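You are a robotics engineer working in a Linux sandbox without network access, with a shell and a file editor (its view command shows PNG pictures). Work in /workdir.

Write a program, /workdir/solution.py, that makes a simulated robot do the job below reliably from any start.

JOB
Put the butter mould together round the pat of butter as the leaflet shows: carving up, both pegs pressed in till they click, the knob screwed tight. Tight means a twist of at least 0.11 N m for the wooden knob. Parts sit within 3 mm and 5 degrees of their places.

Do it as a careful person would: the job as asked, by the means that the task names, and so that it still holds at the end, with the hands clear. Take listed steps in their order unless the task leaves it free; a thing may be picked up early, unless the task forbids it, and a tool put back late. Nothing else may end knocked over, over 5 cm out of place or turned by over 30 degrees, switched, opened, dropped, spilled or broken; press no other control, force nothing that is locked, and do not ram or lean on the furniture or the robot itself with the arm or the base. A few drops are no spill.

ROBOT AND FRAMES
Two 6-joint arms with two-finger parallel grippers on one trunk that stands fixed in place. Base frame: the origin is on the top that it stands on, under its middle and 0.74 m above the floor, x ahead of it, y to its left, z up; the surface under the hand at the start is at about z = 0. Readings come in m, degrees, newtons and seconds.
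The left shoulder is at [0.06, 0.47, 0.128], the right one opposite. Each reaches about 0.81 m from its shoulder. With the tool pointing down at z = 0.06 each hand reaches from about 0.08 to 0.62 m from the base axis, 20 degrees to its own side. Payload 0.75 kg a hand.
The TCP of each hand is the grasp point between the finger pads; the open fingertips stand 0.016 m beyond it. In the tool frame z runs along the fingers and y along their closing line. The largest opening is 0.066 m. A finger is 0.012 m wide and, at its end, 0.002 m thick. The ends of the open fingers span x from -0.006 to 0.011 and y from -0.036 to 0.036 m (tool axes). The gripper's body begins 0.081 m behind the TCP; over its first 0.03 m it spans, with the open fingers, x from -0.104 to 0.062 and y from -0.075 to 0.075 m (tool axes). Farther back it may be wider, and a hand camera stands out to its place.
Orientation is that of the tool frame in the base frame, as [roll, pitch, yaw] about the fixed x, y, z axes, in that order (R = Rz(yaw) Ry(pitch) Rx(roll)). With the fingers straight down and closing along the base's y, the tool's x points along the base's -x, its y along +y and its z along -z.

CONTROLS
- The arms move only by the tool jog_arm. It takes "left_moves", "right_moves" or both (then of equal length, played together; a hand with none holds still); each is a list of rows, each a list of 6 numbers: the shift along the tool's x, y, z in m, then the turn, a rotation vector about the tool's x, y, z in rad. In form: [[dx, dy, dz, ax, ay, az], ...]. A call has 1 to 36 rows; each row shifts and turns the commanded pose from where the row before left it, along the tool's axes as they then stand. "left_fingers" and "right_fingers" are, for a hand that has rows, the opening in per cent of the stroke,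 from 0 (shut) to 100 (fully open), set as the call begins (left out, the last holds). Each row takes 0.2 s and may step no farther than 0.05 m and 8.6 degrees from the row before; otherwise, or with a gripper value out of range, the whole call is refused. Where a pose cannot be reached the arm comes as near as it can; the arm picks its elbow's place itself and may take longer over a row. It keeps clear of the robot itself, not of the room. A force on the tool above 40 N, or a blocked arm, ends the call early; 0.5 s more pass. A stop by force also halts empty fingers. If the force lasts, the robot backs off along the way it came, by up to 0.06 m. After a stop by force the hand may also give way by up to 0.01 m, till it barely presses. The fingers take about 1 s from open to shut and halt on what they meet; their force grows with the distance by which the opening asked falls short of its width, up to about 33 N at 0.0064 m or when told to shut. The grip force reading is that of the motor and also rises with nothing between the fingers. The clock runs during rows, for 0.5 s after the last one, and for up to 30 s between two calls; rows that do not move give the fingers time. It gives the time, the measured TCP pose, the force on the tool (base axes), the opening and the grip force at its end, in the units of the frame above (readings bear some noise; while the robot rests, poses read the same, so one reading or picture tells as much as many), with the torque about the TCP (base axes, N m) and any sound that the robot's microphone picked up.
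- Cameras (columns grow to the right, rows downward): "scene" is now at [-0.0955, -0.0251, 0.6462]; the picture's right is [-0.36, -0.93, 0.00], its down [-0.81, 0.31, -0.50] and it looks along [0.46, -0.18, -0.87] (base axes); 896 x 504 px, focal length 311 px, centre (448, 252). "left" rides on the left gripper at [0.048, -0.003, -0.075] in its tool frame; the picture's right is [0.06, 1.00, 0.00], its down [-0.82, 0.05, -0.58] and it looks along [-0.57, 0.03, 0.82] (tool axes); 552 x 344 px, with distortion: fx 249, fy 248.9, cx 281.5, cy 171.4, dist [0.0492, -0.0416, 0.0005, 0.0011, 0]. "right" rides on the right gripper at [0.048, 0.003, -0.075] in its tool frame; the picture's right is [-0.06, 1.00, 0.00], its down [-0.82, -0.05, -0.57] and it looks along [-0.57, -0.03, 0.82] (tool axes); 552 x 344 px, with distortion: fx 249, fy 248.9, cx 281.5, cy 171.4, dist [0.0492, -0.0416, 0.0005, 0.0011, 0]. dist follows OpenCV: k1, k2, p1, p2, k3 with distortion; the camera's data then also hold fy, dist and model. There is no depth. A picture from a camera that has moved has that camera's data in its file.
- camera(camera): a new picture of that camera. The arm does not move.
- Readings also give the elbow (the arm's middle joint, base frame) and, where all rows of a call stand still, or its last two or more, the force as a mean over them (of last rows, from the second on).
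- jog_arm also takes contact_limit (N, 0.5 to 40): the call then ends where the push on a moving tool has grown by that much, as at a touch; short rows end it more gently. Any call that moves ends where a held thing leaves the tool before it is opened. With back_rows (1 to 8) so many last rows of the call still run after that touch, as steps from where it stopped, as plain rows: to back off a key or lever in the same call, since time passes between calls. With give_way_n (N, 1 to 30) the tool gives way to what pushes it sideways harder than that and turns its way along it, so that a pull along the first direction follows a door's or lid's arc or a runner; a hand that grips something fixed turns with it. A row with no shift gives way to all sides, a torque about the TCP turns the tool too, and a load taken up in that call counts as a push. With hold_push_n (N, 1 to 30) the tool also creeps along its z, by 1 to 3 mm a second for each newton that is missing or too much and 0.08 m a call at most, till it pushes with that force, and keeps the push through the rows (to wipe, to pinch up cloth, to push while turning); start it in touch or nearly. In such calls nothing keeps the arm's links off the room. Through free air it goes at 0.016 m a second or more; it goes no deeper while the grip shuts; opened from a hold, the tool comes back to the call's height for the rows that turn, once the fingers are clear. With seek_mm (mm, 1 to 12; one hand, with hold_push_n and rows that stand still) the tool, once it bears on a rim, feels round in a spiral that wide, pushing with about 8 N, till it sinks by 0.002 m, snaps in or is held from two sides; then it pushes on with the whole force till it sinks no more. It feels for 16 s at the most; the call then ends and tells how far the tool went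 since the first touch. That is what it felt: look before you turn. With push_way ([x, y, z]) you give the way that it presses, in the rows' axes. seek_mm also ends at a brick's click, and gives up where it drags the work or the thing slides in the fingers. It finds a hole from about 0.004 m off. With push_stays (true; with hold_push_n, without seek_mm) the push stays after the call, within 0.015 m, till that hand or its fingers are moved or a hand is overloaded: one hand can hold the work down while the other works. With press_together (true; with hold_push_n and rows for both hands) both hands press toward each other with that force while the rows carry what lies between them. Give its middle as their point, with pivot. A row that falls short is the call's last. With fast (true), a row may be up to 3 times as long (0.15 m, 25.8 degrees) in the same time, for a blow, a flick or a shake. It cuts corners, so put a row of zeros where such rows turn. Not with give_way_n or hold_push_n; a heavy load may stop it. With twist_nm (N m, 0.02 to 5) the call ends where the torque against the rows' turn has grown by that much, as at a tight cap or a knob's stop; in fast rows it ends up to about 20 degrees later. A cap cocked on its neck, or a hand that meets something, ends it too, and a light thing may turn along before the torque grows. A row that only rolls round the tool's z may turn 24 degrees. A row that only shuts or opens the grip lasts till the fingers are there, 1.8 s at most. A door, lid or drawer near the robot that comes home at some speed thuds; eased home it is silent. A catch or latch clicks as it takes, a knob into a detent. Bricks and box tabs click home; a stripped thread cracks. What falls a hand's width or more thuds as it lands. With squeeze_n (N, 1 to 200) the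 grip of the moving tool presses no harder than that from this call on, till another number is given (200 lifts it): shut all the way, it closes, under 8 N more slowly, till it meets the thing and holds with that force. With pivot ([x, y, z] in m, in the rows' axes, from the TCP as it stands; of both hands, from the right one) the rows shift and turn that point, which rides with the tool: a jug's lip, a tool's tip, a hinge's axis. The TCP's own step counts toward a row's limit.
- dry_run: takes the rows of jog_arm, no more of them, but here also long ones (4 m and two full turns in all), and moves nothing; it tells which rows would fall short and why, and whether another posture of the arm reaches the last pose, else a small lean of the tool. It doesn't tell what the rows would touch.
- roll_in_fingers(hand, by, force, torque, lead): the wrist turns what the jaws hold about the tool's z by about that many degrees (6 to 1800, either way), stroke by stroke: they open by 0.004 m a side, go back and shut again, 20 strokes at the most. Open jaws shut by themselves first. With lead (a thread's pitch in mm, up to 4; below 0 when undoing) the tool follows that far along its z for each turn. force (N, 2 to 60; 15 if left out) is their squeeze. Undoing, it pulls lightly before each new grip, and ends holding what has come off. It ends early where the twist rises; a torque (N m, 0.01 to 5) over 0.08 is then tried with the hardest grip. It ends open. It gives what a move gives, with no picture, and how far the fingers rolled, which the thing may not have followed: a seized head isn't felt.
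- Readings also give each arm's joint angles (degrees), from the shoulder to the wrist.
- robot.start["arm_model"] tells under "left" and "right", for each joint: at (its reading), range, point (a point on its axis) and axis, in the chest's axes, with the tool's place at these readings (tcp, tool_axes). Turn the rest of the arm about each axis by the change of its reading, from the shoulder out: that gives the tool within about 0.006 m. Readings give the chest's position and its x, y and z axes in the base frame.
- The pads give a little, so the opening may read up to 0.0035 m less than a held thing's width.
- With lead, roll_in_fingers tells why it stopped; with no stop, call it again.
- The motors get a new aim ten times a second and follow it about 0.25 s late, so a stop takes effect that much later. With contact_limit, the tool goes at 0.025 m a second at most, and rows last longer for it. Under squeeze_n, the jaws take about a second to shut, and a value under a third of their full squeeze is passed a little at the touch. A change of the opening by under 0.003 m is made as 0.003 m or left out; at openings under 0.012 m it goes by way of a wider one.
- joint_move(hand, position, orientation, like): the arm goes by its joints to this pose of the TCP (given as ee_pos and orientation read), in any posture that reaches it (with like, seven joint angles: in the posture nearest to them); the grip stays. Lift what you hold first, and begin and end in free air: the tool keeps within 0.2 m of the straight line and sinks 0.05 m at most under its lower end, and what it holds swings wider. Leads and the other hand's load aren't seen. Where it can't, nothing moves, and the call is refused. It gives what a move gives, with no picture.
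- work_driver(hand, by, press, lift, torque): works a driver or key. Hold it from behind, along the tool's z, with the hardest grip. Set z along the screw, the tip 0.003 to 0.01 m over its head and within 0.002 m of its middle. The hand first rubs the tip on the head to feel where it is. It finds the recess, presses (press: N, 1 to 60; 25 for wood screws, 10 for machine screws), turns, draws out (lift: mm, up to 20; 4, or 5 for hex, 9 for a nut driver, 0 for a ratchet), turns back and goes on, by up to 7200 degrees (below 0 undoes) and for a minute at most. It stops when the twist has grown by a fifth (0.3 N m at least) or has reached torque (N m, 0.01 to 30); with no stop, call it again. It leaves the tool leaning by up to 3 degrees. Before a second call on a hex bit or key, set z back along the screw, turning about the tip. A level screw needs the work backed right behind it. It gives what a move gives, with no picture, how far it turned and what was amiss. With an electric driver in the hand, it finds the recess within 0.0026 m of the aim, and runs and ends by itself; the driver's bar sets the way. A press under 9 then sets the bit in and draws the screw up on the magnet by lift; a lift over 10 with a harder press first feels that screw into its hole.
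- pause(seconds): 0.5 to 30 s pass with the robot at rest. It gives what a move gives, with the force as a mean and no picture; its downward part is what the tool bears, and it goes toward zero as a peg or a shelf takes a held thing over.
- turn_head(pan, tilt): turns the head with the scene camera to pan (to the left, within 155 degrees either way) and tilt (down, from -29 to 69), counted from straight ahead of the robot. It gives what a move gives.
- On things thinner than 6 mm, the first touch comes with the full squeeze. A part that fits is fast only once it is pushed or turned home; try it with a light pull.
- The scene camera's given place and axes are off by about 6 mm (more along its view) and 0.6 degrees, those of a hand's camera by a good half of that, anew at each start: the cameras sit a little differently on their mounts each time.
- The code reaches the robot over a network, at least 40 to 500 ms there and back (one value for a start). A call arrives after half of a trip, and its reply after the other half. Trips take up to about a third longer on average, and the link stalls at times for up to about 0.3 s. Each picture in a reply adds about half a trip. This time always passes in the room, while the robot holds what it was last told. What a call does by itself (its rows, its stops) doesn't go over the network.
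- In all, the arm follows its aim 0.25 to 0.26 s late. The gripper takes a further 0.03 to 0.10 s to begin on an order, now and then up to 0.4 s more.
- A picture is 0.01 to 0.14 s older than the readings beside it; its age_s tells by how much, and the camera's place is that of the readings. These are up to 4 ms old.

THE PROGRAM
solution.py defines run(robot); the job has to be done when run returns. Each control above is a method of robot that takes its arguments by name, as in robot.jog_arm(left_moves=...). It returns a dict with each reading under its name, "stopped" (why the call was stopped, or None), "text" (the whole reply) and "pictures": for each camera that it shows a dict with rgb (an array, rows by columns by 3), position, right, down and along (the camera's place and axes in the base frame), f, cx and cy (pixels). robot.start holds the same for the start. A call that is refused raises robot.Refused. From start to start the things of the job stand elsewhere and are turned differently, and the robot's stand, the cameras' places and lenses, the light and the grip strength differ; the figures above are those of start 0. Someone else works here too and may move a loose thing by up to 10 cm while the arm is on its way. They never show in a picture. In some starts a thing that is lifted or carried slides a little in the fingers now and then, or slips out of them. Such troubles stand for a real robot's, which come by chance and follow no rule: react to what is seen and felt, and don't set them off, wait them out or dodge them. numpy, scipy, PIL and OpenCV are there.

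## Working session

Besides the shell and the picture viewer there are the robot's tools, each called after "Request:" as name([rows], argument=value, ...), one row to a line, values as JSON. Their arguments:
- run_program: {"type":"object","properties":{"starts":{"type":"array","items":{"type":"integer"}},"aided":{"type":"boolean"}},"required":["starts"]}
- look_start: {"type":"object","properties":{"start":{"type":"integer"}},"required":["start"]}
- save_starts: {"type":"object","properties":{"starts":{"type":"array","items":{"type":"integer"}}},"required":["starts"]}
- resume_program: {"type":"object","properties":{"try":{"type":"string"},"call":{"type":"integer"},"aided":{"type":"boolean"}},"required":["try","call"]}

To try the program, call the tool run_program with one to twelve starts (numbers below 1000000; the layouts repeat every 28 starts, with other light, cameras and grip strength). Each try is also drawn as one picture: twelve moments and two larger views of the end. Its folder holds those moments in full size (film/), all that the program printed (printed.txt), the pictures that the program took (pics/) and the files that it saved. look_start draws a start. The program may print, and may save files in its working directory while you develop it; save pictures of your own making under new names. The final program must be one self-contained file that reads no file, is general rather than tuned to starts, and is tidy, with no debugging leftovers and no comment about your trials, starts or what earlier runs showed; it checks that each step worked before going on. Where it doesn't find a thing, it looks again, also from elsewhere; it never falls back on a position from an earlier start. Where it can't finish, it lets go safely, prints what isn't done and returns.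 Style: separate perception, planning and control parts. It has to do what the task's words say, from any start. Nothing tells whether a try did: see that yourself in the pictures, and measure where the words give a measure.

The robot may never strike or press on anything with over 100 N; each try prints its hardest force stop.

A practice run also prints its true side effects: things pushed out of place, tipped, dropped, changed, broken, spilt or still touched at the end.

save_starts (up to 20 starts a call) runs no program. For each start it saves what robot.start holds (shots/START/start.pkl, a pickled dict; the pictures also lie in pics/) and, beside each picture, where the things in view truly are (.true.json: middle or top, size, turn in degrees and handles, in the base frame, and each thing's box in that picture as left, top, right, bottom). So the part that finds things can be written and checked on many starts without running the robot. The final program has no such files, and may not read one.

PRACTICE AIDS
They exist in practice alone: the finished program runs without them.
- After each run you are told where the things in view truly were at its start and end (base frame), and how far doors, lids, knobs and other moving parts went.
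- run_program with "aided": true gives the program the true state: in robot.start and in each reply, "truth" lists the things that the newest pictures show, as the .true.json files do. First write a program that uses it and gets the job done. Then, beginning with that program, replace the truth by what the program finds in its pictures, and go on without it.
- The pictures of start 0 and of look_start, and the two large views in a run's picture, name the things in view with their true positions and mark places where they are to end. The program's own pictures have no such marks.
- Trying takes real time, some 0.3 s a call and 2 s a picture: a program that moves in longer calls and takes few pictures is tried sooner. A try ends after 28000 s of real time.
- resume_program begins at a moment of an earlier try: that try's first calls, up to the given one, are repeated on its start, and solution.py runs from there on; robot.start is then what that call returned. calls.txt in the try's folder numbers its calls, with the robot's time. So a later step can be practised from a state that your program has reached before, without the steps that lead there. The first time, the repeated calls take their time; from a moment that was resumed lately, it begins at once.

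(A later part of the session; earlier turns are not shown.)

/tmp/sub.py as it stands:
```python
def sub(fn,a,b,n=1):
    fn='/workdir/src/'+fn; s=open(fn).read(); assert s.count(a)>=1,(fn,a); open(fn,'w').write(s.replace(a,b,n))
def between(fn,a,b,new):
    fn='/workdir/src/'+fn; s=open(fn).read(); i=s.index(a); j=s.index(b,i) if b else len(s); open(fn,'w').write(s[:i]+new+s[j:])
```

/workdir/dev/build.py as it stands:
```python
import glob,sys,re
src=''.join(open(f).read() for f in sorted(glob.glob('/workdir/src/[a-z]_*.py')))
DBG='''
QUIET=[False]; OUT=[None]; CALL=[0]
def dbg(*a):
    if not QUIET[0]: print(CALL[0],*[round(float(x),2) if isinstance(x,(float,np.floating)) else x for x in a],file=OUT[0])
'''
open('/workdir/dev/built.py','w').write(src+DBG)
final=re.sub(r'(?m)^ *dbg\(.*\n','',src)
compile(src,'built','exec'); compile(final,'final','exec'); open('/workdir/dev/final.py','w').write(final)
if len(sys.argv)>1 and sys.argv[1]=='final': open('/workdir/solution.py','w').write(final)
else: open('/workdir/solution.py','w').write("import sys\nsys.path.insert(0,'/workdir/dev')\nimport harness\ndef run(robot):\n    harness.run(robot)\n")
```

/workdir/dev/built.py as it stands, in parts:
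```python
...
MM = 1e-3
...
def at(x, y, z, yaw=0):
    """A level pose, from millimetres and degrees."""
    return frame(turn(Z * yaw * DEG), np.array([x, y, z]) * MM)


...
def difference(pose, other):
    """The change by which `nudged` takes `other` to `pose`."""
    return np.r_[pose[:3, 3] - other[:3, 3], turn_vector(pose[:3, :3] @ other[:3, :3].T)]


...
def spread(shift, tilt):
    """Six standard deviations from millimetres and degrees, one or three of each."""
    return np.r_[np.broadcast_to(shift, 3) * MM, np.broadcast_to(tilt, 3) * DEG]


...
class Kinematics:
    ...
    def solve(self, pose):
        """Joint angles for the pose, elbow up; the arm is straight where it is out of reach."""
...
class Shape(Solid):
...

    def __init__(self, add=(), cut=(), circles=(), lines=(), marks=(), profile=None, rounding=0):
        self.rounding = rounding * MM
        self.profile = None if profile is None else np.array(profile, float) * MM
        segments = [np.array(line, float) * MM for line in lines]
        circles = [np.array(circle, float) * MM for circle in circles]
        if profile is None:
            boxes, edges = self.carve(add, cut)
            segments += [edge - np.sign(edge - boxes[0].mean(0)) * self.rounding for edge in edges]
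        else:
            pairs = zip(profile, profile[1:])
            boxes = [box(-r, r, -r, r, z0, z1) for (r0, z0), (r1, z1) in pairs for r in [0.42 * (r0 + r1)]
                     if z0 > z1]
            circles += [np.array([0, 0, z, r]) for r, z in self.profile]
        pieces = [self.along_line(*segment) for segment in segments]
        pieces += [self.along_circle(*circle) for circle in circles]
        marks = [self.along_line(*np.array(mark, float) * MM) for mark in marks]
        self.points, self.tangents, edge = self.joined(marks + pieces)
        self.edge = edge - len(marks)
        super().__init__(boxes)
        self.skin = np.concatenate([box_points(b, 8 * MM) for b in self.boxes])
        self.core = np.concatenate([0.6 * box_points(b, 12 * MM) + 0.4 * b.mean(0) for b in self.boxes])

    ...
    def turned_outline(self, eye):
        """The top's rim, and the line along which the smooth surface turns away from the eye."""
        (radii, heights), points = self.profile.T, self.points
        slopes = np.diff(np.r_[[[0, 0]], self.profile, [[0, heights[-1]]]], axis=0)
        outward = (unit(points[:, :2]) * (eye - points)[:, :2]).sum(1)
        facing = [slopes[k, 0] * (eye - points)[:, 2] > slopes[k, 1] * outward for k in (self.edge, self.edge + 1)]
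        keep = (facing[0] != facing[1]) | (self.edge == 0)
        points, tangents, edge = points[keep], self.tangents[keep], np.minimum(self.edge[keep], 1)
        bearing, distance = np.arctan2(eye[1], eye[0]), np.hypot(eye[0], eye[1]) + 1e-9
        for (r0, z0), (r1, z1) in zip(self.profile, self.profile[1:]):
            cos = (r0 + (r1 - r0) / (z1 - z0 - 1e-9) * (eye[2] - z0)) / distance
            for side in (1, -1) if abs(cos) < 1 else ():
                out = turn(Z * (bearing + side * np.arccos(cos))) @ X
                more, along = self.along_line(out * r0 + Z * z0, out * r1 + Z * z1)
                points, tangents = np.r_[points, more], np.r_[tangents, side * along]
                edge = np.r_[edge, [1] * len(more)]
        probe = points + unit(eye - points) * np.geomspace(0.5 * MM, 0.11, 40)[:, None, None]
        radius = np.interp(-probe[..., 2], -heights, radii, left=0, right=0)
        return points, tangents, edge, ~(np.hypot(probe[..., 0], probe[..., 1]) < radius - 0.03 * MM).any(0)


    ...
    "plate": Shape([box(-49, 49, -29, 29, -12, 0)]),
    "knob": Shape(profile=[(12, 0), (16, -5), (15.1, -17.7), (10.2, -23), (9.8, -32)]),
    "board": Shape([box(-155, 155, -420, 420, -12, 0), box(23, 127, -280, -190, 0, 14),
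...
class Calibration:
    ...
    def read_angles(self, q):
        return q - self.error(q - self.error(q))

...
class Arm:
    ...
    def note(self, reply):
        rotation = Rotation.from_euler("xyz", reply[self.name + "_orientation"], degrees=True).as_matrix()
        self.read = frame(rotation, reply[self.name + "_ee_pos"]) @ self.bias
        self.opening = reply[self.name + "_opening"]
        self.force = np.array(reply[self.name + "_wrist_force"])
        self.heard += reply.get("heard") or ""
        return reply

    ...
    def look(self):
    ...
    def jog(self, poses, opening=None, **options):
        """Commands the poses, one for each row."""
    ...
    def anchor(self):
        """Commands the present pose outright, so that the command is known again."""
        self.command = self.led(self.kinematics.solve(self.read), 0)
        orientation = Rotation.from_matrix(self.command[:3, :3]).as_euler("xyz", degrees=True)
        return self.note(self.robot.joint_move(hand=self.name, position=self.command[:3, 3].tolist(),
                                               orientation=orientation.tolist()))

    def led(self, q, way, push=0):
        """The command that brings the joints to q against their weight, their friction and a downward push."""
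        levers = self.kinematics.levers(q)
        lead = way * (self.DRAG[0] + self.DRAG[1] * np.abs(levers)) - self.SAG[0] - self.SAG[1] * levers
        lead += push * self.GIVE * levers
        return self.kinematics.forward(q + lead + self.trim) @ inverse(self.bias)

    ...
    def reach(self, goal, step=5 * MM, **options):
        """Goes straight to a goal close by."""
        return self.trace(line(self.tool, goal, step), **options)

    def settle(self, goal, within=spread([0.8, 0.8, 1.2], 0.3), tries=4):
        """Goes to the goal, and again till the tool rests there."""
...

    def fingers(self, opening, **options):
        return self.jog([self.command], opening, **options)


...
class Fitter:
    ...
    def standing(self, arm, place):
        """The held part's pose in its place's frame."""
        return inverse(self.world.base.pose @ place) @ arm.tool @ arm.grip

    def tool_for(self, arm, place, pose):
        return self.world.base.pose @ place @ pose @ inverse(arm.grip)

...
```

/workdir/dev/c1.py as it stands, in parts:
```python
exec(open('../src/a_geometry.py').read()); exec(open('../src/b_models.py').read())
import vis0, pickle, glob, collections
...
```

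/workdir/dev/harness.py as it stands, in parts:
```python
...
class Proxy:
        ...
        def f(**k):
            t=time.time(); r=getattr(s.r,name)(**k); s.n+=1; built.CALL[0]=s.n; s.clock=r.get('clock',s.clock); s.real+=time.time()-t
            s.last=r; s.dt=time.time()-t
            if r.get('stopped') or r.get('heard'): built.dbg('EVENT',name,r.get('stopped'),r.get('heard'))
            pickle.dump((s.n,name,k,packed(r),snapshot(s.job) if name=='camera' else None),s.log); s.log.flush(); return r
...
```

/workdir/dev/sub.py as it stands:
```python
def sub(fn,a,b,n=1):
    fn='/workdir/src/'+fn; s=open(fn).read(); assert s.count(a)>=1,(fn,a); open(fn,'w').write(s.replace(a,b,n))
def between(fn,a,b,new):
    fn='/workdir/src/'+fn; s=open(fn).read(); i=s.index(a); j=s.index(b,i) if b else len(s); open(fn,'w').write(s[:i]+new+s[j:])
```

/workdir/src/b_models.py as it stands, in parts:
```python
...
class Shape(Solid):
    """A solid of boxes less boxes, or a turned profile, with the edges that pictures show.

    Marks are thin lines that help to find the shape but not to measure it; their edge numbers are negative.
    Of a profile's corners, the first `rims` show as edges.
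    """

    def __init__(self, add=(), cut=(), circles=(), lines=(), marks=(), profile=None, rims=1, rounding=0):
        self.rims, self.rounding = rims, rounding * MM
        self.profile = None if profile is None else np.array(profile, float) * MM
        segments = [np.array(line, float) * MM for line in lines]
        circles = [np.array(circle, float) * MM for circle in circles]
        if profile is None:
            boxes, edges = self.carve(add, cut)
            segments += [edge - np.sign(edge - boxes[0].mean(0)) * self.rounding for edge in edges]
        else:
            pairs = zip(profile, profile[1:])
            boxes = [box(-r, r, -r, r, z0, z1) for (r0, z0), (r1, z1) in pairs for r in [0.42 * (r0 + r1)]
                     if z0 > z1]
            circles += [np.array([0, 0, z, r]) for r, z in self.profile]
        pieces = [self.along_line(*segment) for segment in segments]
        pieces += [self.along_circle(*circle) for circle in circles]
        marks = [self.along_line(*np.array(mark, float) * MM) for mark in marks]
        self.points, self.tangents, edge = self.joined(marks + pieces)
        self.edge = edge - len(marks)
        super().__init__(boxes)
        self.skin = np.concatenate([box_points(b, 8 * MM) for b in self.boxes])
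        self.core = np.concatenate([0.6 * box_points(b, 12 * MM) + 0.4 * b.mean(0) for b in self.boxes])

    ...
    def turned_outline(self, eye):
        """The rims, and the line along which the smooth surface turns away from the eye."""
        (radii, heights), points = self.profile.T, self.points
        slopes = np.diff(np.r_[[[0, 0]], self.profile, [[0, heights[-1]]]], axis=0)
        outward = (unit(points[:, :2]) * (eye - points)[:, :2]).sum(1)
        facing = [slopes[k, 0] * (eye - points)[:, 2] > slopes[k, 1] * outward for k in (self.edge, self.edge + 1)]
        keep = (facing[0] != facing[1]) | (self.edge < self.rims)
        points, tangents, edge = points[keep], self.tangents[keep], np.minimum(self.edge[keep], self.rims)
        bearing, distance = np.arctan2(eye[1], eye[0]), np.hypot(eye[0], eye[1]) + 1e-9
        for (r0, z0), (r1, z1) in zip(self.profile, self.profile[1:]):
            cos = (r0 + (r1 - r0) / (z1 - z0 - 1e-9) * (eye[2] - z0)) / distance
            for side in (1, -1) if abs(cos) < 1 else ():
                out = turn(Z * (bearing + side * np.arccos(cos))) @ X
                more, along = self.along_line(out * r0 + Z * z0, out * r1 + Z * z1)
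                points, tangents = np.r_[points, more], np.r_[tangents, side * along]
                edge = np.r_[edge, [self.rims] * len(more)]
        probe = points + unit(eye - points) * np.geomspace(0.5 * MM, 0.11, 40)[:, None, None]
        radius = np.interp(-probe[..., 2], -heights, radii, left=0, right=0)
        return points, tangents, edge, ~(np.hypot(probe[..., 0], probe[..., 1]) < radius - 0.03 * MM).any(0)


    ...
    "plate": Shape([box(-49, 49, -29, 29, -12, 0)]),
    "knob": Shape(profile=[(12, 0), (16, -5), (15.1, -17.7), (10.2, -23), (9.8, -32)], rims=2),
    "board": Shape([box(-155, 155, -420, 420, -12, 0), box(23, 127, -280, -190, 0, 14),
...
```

```bash
cd /workdir && cat > /tmp/e.py <<'E'
exec(open('/workdir/dev/sub.py').read())
sub('b_models.py','''    Of a profile's corners, the first `rims` show as edges.
''','')
sub('b_models.py','profile=None, rims=1, rounding=0):\n        self.rims, self.rounding = rims, rounding * MM','profile=None, rounding=0):\n        self.rounding = rounding * MM')
sub('b_models.py','''        """The rims, and the line''','''        """The top's rim, and the line''')
sub('b_models.py','(self.edge < self.rims)\n        points, tangents, edge = points[keep], self.tangents[keep], np.minimum(self.edge[keep], self.rims)','(self.edge == 0)\n        points, tangents, edge = points[keep], self.tangents[keep], np.minimum(self.edge[keep], 1)')
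sub('b_models.py','np.r_[edge, [self.rims] * len(more)]','np.r_[edge, [1] * len(more)]')
sub('b_models.py','(9.8, -32)], rims=2),','(9.8, -32)]),')
sub('g_arm.py','''        self.heard += reply''','''        self.twist = reply[self.name + "_moment"][2]
        self.heard += reply''')
sub('g_arm.py','''    def fingers(self''','''    def screw(self, tools, push, **options):
        """Turns the tool clockwise through the true poses while it pushes down; returns whether it was stopped."""
        postures = [self.calibration.read_angles(self.kinematics.solve(tool)) for tool in tools]
        stopped = self.jog([self.led(q, np.eye(6)[5], push) for q in postures], **options)["stopped"]
        if stopped:
            self.anchor()
        return bool(stopped)

    def fingers(self''')
E
python /tmp/e.py; cat > dev/exp.py <<'E'
from built import *
import built,harness,time,pickle
from harness import save
S=spread(1,1)
RESUME=('040_start29','above')
def main(job):
    a,b=job.arms; f=job.fitter; place=job.place@at(0,0,2)
    def truth(r):
        return [(t['name'][:5],t.get('middle') or t.get('top'),t['yaw']) for t in r.get('truth',[]) if t['name'] in('wooden knob','press plate')]
    def show(t):
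        b.look(); print(t,np.round(difference(f.standing(a,place),np.eye(4))/S,1)[:3],truth(job.robot.last))
    show('start')
    for off in (6,4.5,3.5,2.5,1.5):
        a.reach(f.tool_for(a,place,at(off,0,16,0)),3*MM)
        a.reach(f.tool_for(a,place,at(off,0,16,60)))
        a.settle(f.tool_for(a,place,at(off,0,9,60)),spread([.6,.6,1.2],.5))
        a.reach(f.tool_for(a,place,at(off,0,4,60)),1*MM)
        st=a.screw([f.tool_for(a,place,at(off,0,3,-y)) for y in np.linspace(-60,120,24)],1.5)
        show(f'off {off} turned {st} {job.robot.last.get("heard")}')
        a.reach(f.tool_for(a,place,at(off,0,13,-120)),2*MM)
        show('lifted')
        pl=[t for t in truth(job.robot.last) if t[0]=='press']
        if pl and pl[0][1][2]>0.0925: break
E
python dev/build.py; head -c 700 shots/*/pics/*left*.true.json 2>/dev/null | head -40
```

```text
==> shots/0/pics/000_left.true.json <==
{"time_s": 0.0, "things": [{"name": "butter mould base", "centre": [0.315, -0.06, 0.022], "size": [0.21, 0.12, 0.02], "yaw": -90.0, "tilt": 0, "foot_top_z": [0.012, 0.032], "box": [-21, -28, 219, 100]}, {"name": "carved print block", "centre": [0.235, 0.264, 0.018], "size": [0.099, 0.059, 0.012], "yaw": 169.0, "tilt": 0, "foot_top_z": [0.012, 0.024], "box": [403, -28, 487, 17]}, {"name": "butter pat", "centre": [0.385, 0.116, 0.034], "size": [0.094, 0.054, 0.04], "yaw": 1.0, "tilt": 0, "foot_top_z": [0.014, 0.054], "box": [254, 60, 309, 154]}, {"name": "grooved side board", "centre": [0.423, -0.295, 0.052], "size": [0.18, 0.012, 0.073], "yaw": -90.0, "tilt": 0, "foot_top_z": [0.015, 0.088], 
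==> shots/1/pics/000_left.true.json <==
{"time_s": 0.0, "things": [{"name": "butter mould base", "centre": [0.265, -0.01, 0.022], "size": [0.21, 0.12, 0.02], "yaw": -90.0, "tilt": 0, "foot_top_z": [0.012, 0.032], "box": [9, -29, 266, 38]}, {"name": "carved print block", "centre": [0.188, 0.228, 0.018], "size": [0.099, 0.059, 0.012], "yaw": -118.0, "tilt": 0, "foot_top_z": [0.012, 0.024]}, {"name": "butter pat", "centre": [0.33, 0.19, 0.034], "size": [0.094, 0.054, 0.04], "yaw": -90.0, "tilt": 0, "foot_top_z": [0.014, 0.054], "box": [313, 2, 437, 74]}, {"name": "grooved side board", "centre": [0.373, -0.245, 0.052], "size": [0.18, 0.012, 0.073], "yaw": -90.0, "tilt": 0, "foot_top_z": [0.015, 0.088], "box": [-22, 80, 29, 119]}, {"na
==> shots/10/pics/000_left.true.json <==
{"time_s": 0.0, "things": [{"name": "butter mould base", "centre": [0.313, -0.041, 0.022], "size": [0.21, 0.12, 0.02], "yaw": -19.0, "tilt": 0, "foot_top_z": [0.012, 0.032], "box": [47, -28, 190, 123]}, {"name": "carved print block", "centre": [0.288, 0.377, 0.018], "size": [0.099, 0.059, 0.012], "yaw": -53.0, "tilt": 0, "foot_top_z": [0.012, 0.024], "box": [452, -27, 560, 71]}, {"name": "butter pat", "centre": [0.375, 0.184, 0.034], "size": [0.094, 0.054, 0.04], "yaw": -91.0, "tilt": 0, "foot_top_z": [0.014, 0.054], "box": [282, 65, 370, 123]}, {"name": "grooved side board", "centre": [0.414, -0.251, 0.052], "size": [0.18, 0.012, 0.073], "yaw": -91.0, "tilt": 0, "foot_top_z": [0.015, 0.088]
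==> shots/11/pics/000_left.true.json <==
{"time_s": 0.0, "things": [{"name": "butter mould base", "centre": [0.255, -0.072, 0.022], "size": [0.21, 0.12, 0.02], "yaw": -89.0, "tilt": 0, "foot_top_z": [0.012, 0.032], "box": [19, -29, 260, 23]}, {"name": "carved print block", "centre": [0.15, 0.222, 0.015], "size": [0.099, 0.059, 0.012], "yaw": 74.0, "tilt": 13, "foot_top_z": [0.0, 0.031]}, {"name": "butter pat", "centre": [0.318, 0.128, 0.034], "size": [0.094, 0.054, 0.04], "yaw": -89.0, "tilt": 0, "foot_top_z": [0.014, 0.054], "box": [308, -13, 434, 63]}, {"name": "grooved side board", "centre": [0.366, -0.306, 0.052], "size": [0.18, 0.012, 0.073], "yaw": -89.0, "tilt": 0, "foot_top_z": [0.015, 0.088], "box": [-20, 62, 27, 93]}, {"n
==> shots/12/pics/000_left.true.json <==
{"time_s": 0.0, "things": [{"name": "butter mould base", "centre": [0.257, 0.079, 0.022], "size": [0.21, 0.12, 0.02], "yaw": -73.0, "tilt": 0, "foot_top_z": [0.012, 0.032]}, {"name": "carved print block", "centre": [0.224, 0.434, 0.018], "size": [0.099, 0.059, 0.012], "yaw": -88.0, "tilt": 0, "foot_top_z": [0.012, 0.024]}, {"name": "butter pat", "centre": [0.33, 0.29, 0.034], "size": [0.094, 0.054, 0.04], "yaw": -90.0, "tilt": 0, "foot_top_z": [0.014, 0.054], "box": [221, -29, 340, 19]}, {"name": "grooved side board", "centre": [0.373, -0.145, 0.052], "size": [0.18, 0.012, 0.073], "yaw": -90.0, "tilt": 0, "foot_top_z": [0.015, 0.088]}, {"name": "grooved side board", "centre": [0.437, -0.145,
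==> shots/13/pics/000_left.true.json <==
{"time_s": 0.0, "things": [{"name": "butter mould base", "centre": [0.315, 0.003, 0.022], "size": [0.21, 0.12, 0.02], "yaw": 1.0, "tilt": 0, "foot_top_z": [0.012, 0.032], "box": [39, -28, 207, 148]}, {"name": "carved print block", "centre": [0.212, 0.2, 0.016], "size": [0.099, 0.059, 0.012], "yaw": -166.0, "tilt": 11, "foot_top_z": [0.0, 0.032], "box": [308, -29, 379, 6]}, {"name": "butter pat", "centre": [0.343, 0.12, 0.033], "size": [0.094, 0.054, 0.04], "yaw": 5.0, "tilt": 3, "foot_top_z": [0.012, 0.055], "box": [208, 36, 273, 136]}, {"name": "grooved side board", "centre": [0.423, -0.245, 0.052], "size": [0.18, 0.012, 0.073], "yaw": -90.0, "tilt": 0, "foot_top_z": [0.015, 0.088], "box": 
==> shots/14/pics/000_left.true.json <==
{"time_s": 0.0, "things": [{"name": "butter mould base", "centre": [0.265, -0.06, 0.022], "size": [0.21, 0.12, 0.02], "yaw": -90.0, "tilt": 0, "foot_top_z": [0.012, 0.032], "box": [46, -29, 257, 87]}, {"name": "carved print block", "centre": [0.178, 0.197, 0.018], "size": [0.099, 0.059, 0.012], "yaw": -161.0, "tilt": 0, "foot_top_z": [0.012, 0.024], "box": [380, -29, 445, 5]}, {"name": "butter pat", "centre": [0.33, 0.14, 0.034], "size": [0.094, 0.054, 0.04], "yaw": -90.0, "tilt": 0, "foot_top_z": [0.014, 0.054], "box": [292, 68, 376, 122]}, {"name": "grooved side board", "centre": [0.373, -0.295, 0.052], "size": [0.18, 0.012, 0.073], "yaw": -90.0, "tilt": 0, "foot_top_z": [0.015, 0.088], "b
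==> shots/15/pics/000_left.true.json <==
{"time_s": 0.0, "things": [{"name": "butter mould base", "centre": [0.31, -0.045, 0.022], "size": [0.21, 0.12, 0.02], "yaw": -90.0, "tilt": 0, "foot_top_z": [0.012, 0.032], "box": [2, -29, 247, 91]}, {"name": "carved print block", "centre": [0.233, 0.231, 0.018], "size": [0.099, 0.059, 0.012], "yaw": -121.0, "tilt": 0, "foot_top_z": [0.012, 0.024], "box": [422, -28, 492, 10]}, {"name": "butter pat", "centre": [0.377, 0.155, 0.034], "size": [0.094, 0.054, 0.04], "yaw": -90.0, "tilt": 0, "foot_top_z": [0.014, 0.054], "box": [286, 68, 385, 134]}, {"name": "grooved side board", "centre": [0.417, -0.28, 0.052], "size": [0.18, 0.012, 0.073], "yaw": -90.0, "tilt": 0, "foot_top_z": [0.015, 0.088], "
==> shots/16/pics/000_left.true.json <==
{"time_s": 0.0, "things": [{"name": "butter mould base", "centre": [0.31, -0.045, 0.022], "size": [0.21, 0.12, 0.02], "yaw": -91.0, "tilt": 0, "foot_top_z": [0.012, 0.032], "box": [-20, -28, 213, 95]}, {"name": "carved print block", "centre": [0.238, 0.222, 0.018], "size": [0.099, 0.059, 0.012], "yaw": 101.0, "tilt": 0, "foot_top_z": [0.012, 0.024], "box": [335, -29, 451, -8]}, {"name": "butter pat", "centre": [0.385, 0.132, 0.034], "size": [0.094, 0.054, 0.04], "yaw": -78.0, "tilt": 0, "foot_top_z": [0.014, 0.054], "box": [226, 75, 321, 143]}, {"name": "grooved side board", "centre": [0.416, -0.281, 0.052], "size": [0.18, 0.012, 0.073], "yaw": -91.0, "tilt": 0, "foot_top_z": [0.015, 0.088],
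==> shots/17/pics/000_left.true.json <==
{"time_s": 0.0, "things": [{"name": "butter mould base", "centre": [0.315, 0.083, 0.022], "size": [0.21, 0.12, 0.02], "yaw": 18.0, "tilt": 0, "foot_top_z": [0.012, 0.032], "box": [57, -28, 221, 108]}, {"name": "carved print block", "centre": [0.11, 0.188, 0.006], "size": [0.099, 0.059, 0.012], "yaw": 23.0, "tilt": 0, "foot_top_z": [0.0, 0.012]}, {"name": "butter pat", "centre": [0.38, 0.24, 0.034], "size": [0.094, 0.054, 0.04], "yaw": -90.0, "tilt": 0, "foot_top_z": [0.014, 0.054], "box": [231, 55, 311, 115]}, {"name": "grooved side board", "centre": [0.423, -0.195, 0.052], "size": [0.18, 0.012, 0.073], "yaw": -90.0, "tilt": 0, "foot_top_z": [0.015, 0.088], "box": [-21, 77, 16, 110]}, {"name
==> shots/18/pics/000_left.true.json <==
{"time_s": 0.0, "things": [{"name": "butter mould base", "centre": [0.265, -0.01, 0.022], "size": [0.21, 0.12, 0.02], "yaw": -90.0, "tilt": 0, "foot_top_z": [0.012, 0.032], "box": [-11, -28, 221, 66]}, {"name": "carved print block", "centre": [0.152, 0.213, 0.014], "size": [0.099, 0.059, 0.012], "yaw": -49.0, "tilt": 9, "foot_top_z": [0.0, 0.029]}, {"name": "butter pat", "centre": [0.279, 0.206, 0.034], "size": [0.094, 0.054, 0.04], "yaw": -4.0, "tilt": 2, "foot_top_z": [0.012, 0.055], "box": [293, -29, 370, 72]}, {"name": "grooved side board", "centre": [0.373, -0.245, 0.052], "size": [0.18, 0.012, 0.073], "yaw": -90.0, "tilt": 0, "foot_top_z": [0.015, 0.088], "box": [-22, 90, 13, 118]}, {"
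==> shots/19/pics/000_left.true.json <==
{"time_s": 0.0, "things": [{"name": "butter mould base", "centre": [0.265, -0.06, 0.022], "size": [0.21, 0.12, 0.02], "yaw": -90.0, "tilt": 0, "foot_top_z": [0.012, 0.032], "box": [45, -29, 291, 29]}, {"name": "carved print block", "centre": [0.119, 0.071, 0.006], "size": [0.099, 0.059, 0.012], "yaw": 3.0, "tilt": 0, "foot_top_z": [0.0, 0.012]}, {"name": "butter pat", "centre": [0.334, 0.159, 0.034], "size": [0.094, 0.054, 0.04], "yaw": 180.0, "tilt": 0, "foot_top_z": [0.014, 0.054], "box": [362, -19, 467, 101]}, {"name": "grooved side board", "centre": [0.373, -0.295, 0.052], "size": [0.18, 0.012, 0.073], "yaw": -90.0, "tilt": 0, "foot_top_z": [0.015, 0.088], "box": [-20, 52, 47, 91]}, {"na
==> shots/2/pics/000_left.true.json <==
{"time_s": 0.0, "things": [{"name": "butter mould base", "centre": [0.255, 0.034, 0.022], "size": [0.21, 0.12, 0.02], "yaw": -90.0, "tilt": 0, "foot_top_z": [0.012, 0.032], "box": [57, -29, 255, 64]}, {"name": "carved print block", "centre": [0.212, 0.266, 0.018], "size": [0.099, 0.059, 0.012], "yaw": 29.0, "tilt": 0, "foot_top_z": [0.012, 0.024], "box": [342, -29, 411, 29]}, {"name": "butter pat", "centre": [0.383, -0.053, 0.032], "size": [0.094, 0.054, 0.04], "yaw": -15.0, "tilt": 0, "foot_top_z": [0.012, 0.052], "box": [79, 62, 139, 137]}, {"name": "grooved side board", "centre": [0.363, -0.201, 0.052], "size": [0.18, 0.012, 0.073], "yaw": -90.0, "tilt": 0, "foot_top_z": [0.015, 0.088], "
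==> shots/20/pics/000_left.true.json <==
{"time_s": 0.0, "things": [{"name": "butter mould base", "centre": [0.286, -0.052, 0.022], "size": [0.21, 0.12, 0.02], "yaw": -48.0, "tilt": 0, "foot_top_z": [0.012, 0.032], "box": [71, -29, 257, 125]}, {"name": "carved print block", "centre": [0.246, 0.267, 0.018], "size": [0.099, 0.059, 0.012], "yaw": -70.0, "tilt": 0, "foot_top_z": [0.012, 0.024], "box": [383, -28, 484, 64]}, {"name": "butter pat", "centre": [0.366, 0.125, 0.034], "size": [0.094, 0.054, 0.04], "yaw": -92.0, "tilt": 0, "foot_top_z": [0.014, 0.054], "box": [268, 103, 341, 151]}, {"name": "grooved side board", "centre": [0.396, -0.312, 0.052], "size": [0.18, 0.012, 0.073], "yaw": -92.0, "tilt": 0, "foot_top_z": [0.015, 0.088
==> shots/21/pics/000_left.true.json <==
{"time_s": 0.0, "things": [{"name": "butter mould base", "centre": [0.265, -0.01, 0.022], "size": [0.21, 0.12, 0.02], "yaw": -90.0, "tilt": 0, "foot_top_z": [0.012, 0.032], "box": [50, -29, 270, 43]}, {"name": "carved print block", "centre": [0.1, 0.004, 0.006], "size": [0.099, 0.059, 0.012], "yaw": 99.0, "tilt": 0, "foot_top_z": [0.0, 0.012]}, {"name": "butter pat", "centre": [0.301, 0.176, 0.034], "size": [0.094, 0.054, 0.04], "yaw": -107.0, "tilt": 0, "foot_top_z": [0.014, 0.054], "box": [296, -29, 411, 64]}, {"name": "grooved side board", "centre": [0.373, -0.245, 0.052], "size": [0.18, 0.012, 0.073], "yaw": -90.0, "tilt": 0, "foot_top_z": [0.015, 0.088], "box": [-21, 70, 64, 105]}, {"na
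==> shots/22/pics/000_left.true.json <==
{"time_s": 0.0, "things": [{"name": "butter mould base", "centre": [0.312, -0.037, 0.022], "size": [0.21, 0.12, 0.02], "yaw": 93.0, "tilt": 0, "foot_top_z": [0.012, 0.032], "box": [-20, -28, 224, 98]}, {"name": "carved print block", "centre": [0.201, 0.162, 0.012], "size": [0.099, 0.059, 0.012], "yaw": -91.0, "tilt": 13, "foot_top_z": [0.0, 0.025]}, {"name": "butter pat", "centre": [0.364, 0.155, 0.034], "size": [0.094, 0.054, 0.04], "yaw": -68.0, "tilt": 0, "foot_top_z": [0.014, 0.054], "box": [247, 57, 345, 137]}, {"name": "grooved side board", "centre": [0.423, -0.295, 0.052], "size": [0.18, 0.012, 0.073], "yaw": -90.0, "tilt": 0, "foot_top_z": [0.015, 0.088], "box": [-23, 116, 3, 142]}, 
==> shots/23/pics/000_left.true.json <==
{"time_s": 0.0, "things": [{"name": "butter mould base", "centre": [0.306, -0.104, 0.022], "size": [0.21, 0.12, 0.02], "yaw": 169.0, "tilt": 0, "foot_top_z": [0.012, 0.032], "box": [-22, -27, 137, 127]}, {"name": "carved print block", "centre": [0.254, 0.173, 0.018], "size": [0.099, 0.059, 0.012], "yaw": -46.0, "tilt": 0, "foot_top_z": [0.012, 0.024], "box": [320, -29, 395, 14]}, {"name": "butter pat", "centre": [0.38, 0.14, 0.034], "size": [0.094, 0.054, 0.04], "yaw": -90.0, "tilt": 0, "foot_top_z": [0.014, 0.054], "box": [275, 60, 375, 124]}, {"name": "grooved side board", "centre": [0.423, -0.295, 0.052], "size": [0.18, 0.012, 0.073], "yaw": -90.0, "tilt": 0, "foot_top_z": [0.015, 0.088],
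==> shots/24/pics/000_left.true.json <==
{"time_s": 0.0, "things": [{"name": "butter mould base", "centre": [0.315, 0.09, 0.022], "size": [0.21, 0.12, 0.02], "yaw": -90.0, "tilt": 0, "foot_top_z": [0.012, 0.032], "box": [-19, -28, 169, 80]}, {"name": "carved print block", "centre": [0.217, 0.341, 0.016], "size": [0.099, 0.059, 0.012], "yaw": -107.0, "tilt": 14, "foot_top_z": [0.0, 0.033]}, {"name": "butter pat", "centre": [0.528, 0.037, 0.032], "size": [0.094, 0.054, 0.04], "yaw": 80.0, "tilt": 0, "foot_top_z": [0.012, 0.052]}, {"name": "grooved side board", "centre": [0.423, -0.145, 0.052], "size": [0.18, 0.012, 0.073], "yaw": -90.0, "tilt": 0, "foot_top_z": [0.015, 0.088], "box": [-22, 96, 0, 116]}, {"name": "grooved side board",
==> shots/25/pics/000_left.true.json <==
{"time_s": 0.0, "things": [{"name": "butter mould base", "centre": [0.265, -0.01, 0.022], "size": [0.21, 0.12, 0.02], "yaw": -90.0, "tilt": 0, "foot_top_z": [0.012, 0.032], "box": [14, -29, 242, 56]}, {"name": "carved print block", "centre": [0.155, 0.061, 0.013], "size": [0.099, 0.059, 0.012], "yaw": -86.0, "tilt": 14, "foot_top_z": [0.0, 0.027]}, {"name": "butter pat", "centre": [0.33, 0.19, 0.034], "size": [0.094, 0.054, 0.04], "yaw": -90.0, "tilt": 0, "foot_top_z": [0.014, 0.054], "box": [284, 28, 383, 90]}, {"name": "grooved side board", "centre": [0.373, -0.245, 0.052], "size": [0.18, 0.012, 0.073], "yaw": -90.0, "tilt": 0, "foot_top_z": [0.015, 0.088], "box": [-22, 89, 40, 120]}, {"na
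==> shots/26/pics/000_left.true.json <==
{"time_s": 0.0, "things": [{"name": "butter mould base", "centre": [0.259, 0.002, 0.022], "size": [0.21, 0.12, 0.02], "yaw": -20.0, "tilt": 0, "foot_top_z": [0.012, 0.032], "box": [18, -28, 164, 107]}, {"name": "carved print block", "centre": [0.191, 0.332, 0.018], "size": [0.099, 0.059, 0.012], "yaw": -67.0, "tilt": 0, "foot_top_z": [0.012, 0.024]}, {"name": "butter pat", "centre": [0.329, 0.211, 0.034], "size": [0.094, 0.054, 0.04], "yaw": -175.0, "tilt": 0, "foot_top_z": [0.014, 0.054], "box": [275, 16, 331, 114]}, {"name": "grooved side board", "centre": [0.367, -0.195, 0.052], "size": [0.18, 0.012, 0.073], "yaw": -90.0, "tilt": 0, "foot_top_z": [0.015, 0.088], "box": [-22, 88, 40, 123]}
```

```bash
cd /workdir && sed -i "s/t.get('middle') or t.get('top')/t['centre']/" dev/exp.py; sed -n 525,529p runs/040_start29/calls.txt
```

```text
525 1290.0 s jog_arm
526 1290.3 s camera
527 1290.9 s camera
528 1293.0 s jog_arm
529 1294.7 s jog_arm
```

Request:
resume_program(try="040_start29", call=527, aided=true)

```text
start 29: the program ran to its end; ended at 1412 s after 35 calls; force stops 0; side effects: mould knob is still touched; picture: runs/046_start29/film.png
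truly, at the start (base frame, m): butter mould base middle [0.265, -0.01, 0.022], turned -90.0 degrees; carved print block middle [0.188, 0.228, 0.018], turned -118.0 degrees; butter pat middle [0.33, 0.19, 0.034], turned -90.0 degrees; grooved side board middle [0.373, -0.245, 0.052], turned -90.0 degrees; grooved side board middle [0.437, -0.245, 0.052], turned -90.0 degrees; end board middle [0.245, -0.171, 0.043], turned -90.0 degrees; end board middle [0.245, -0.219, 0.043], turned -90.0 degrees; clamp yoke middle [0.149, -0.163, 0.017], turned 167.0 degrees; clamp yoke middle [0.176, -0.302, 0.029], turned -177.0 degrees; press plate middle [0.43, 0.19, 0.022], turned -90.0 degrees; locking peg middle [0.415, 0.018, 0.06], turned -90.0 degrees; locking peg middle [0.415, -0.038, 0.06], turned -90.0 degrees; wooden knob middle [0.432, 0.296, 0.028], turned -85.0 degrees; work board middle [0.33, -0.01, 0.024], turned -90.0 degrees; butter mould leaflet middle [0.595, 0.26, 0.133], turned -90.0 degrees
truly, at the end (base frame, m): butter mould base middle [0.264, -0.008, 0.022], turned -90.0 degrees; grooved side board middle [0.228, -0.008, 0.058], turned -90.0 degrees; grooved side board middle [0.3, -0.008, 0.058], turned 90.0 degrees; end board middle [0.264, 0.046, 0.063], turned 90.0 degrees; end board middle [0.264, -0.063, 0.063], turned -90.0 degrees; clamp yoke middle [0.263, -0.082, 0.083], turned 90.0 degrees; clamp yoke middle [0.264, 0.065, 0.083], turned 90.0 degrees; press plate middle [0.265, -0.009, 0.097], turned -91.0 degrees; locking peg middle [0.264, 0.065, 0.068], turned -80.0 degrees; locking peg middle [0.263, -0.082, 0.068], turned -99.0 degrees; wooden knob middle [0.265, -0.01, 0.122], turned 93.0 degrees; work board middle [0.33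, -0.01, 0.024], turned -90.0 degrees; butter mould leaflet middle [0.595, 0.26, 0.133], turned -90.0 degrees
start [0.3 0.4 9.5] [('press', [0.264, -0.008, 0.09], -90.0), ('woode', [0.264, -0.007, 0.119], -147.0)]
off 6 turned False None [ 6.  -1.3  6.1] [('press', [0.265, -0.008, 0.09], -90.0), ('woode', [0.265, -0.014, 0.116], 93.0)]
lifted [ 7.  1. 13.] [('press', [0.265, -0.008, 0.09], -90.0), ('woode', [0.267, -0.014, 0.123], 93.0)]
off 4.5 turned False None [ 4.3 -2.6  4.4] [('press', [0.265, -0.007, 0.089], -90.0), ('woode', [0.263, -0.013, 0.114], 93.0)]
lifted [ 3.7  0.4 15.4] [('press', [0.265, -0.007, 0.09], -90.0), ('woode', [0.266, -0.012, 0.124], 93.0)]
off 3.5 turned False None [1.8 0.3 5.2] [('press', [0.265, -0.01, 0.09], -90.0), ('woode', [0.265, -0.01, 0.115], 94.0)]
lifted [ 1.8  0.  12.3] [('press', [0.265, -0.009, 0.097], -91.0), ('woode', [0.265, -0.01, 0.122], 93.0)]
[last call 562 real 98]
```

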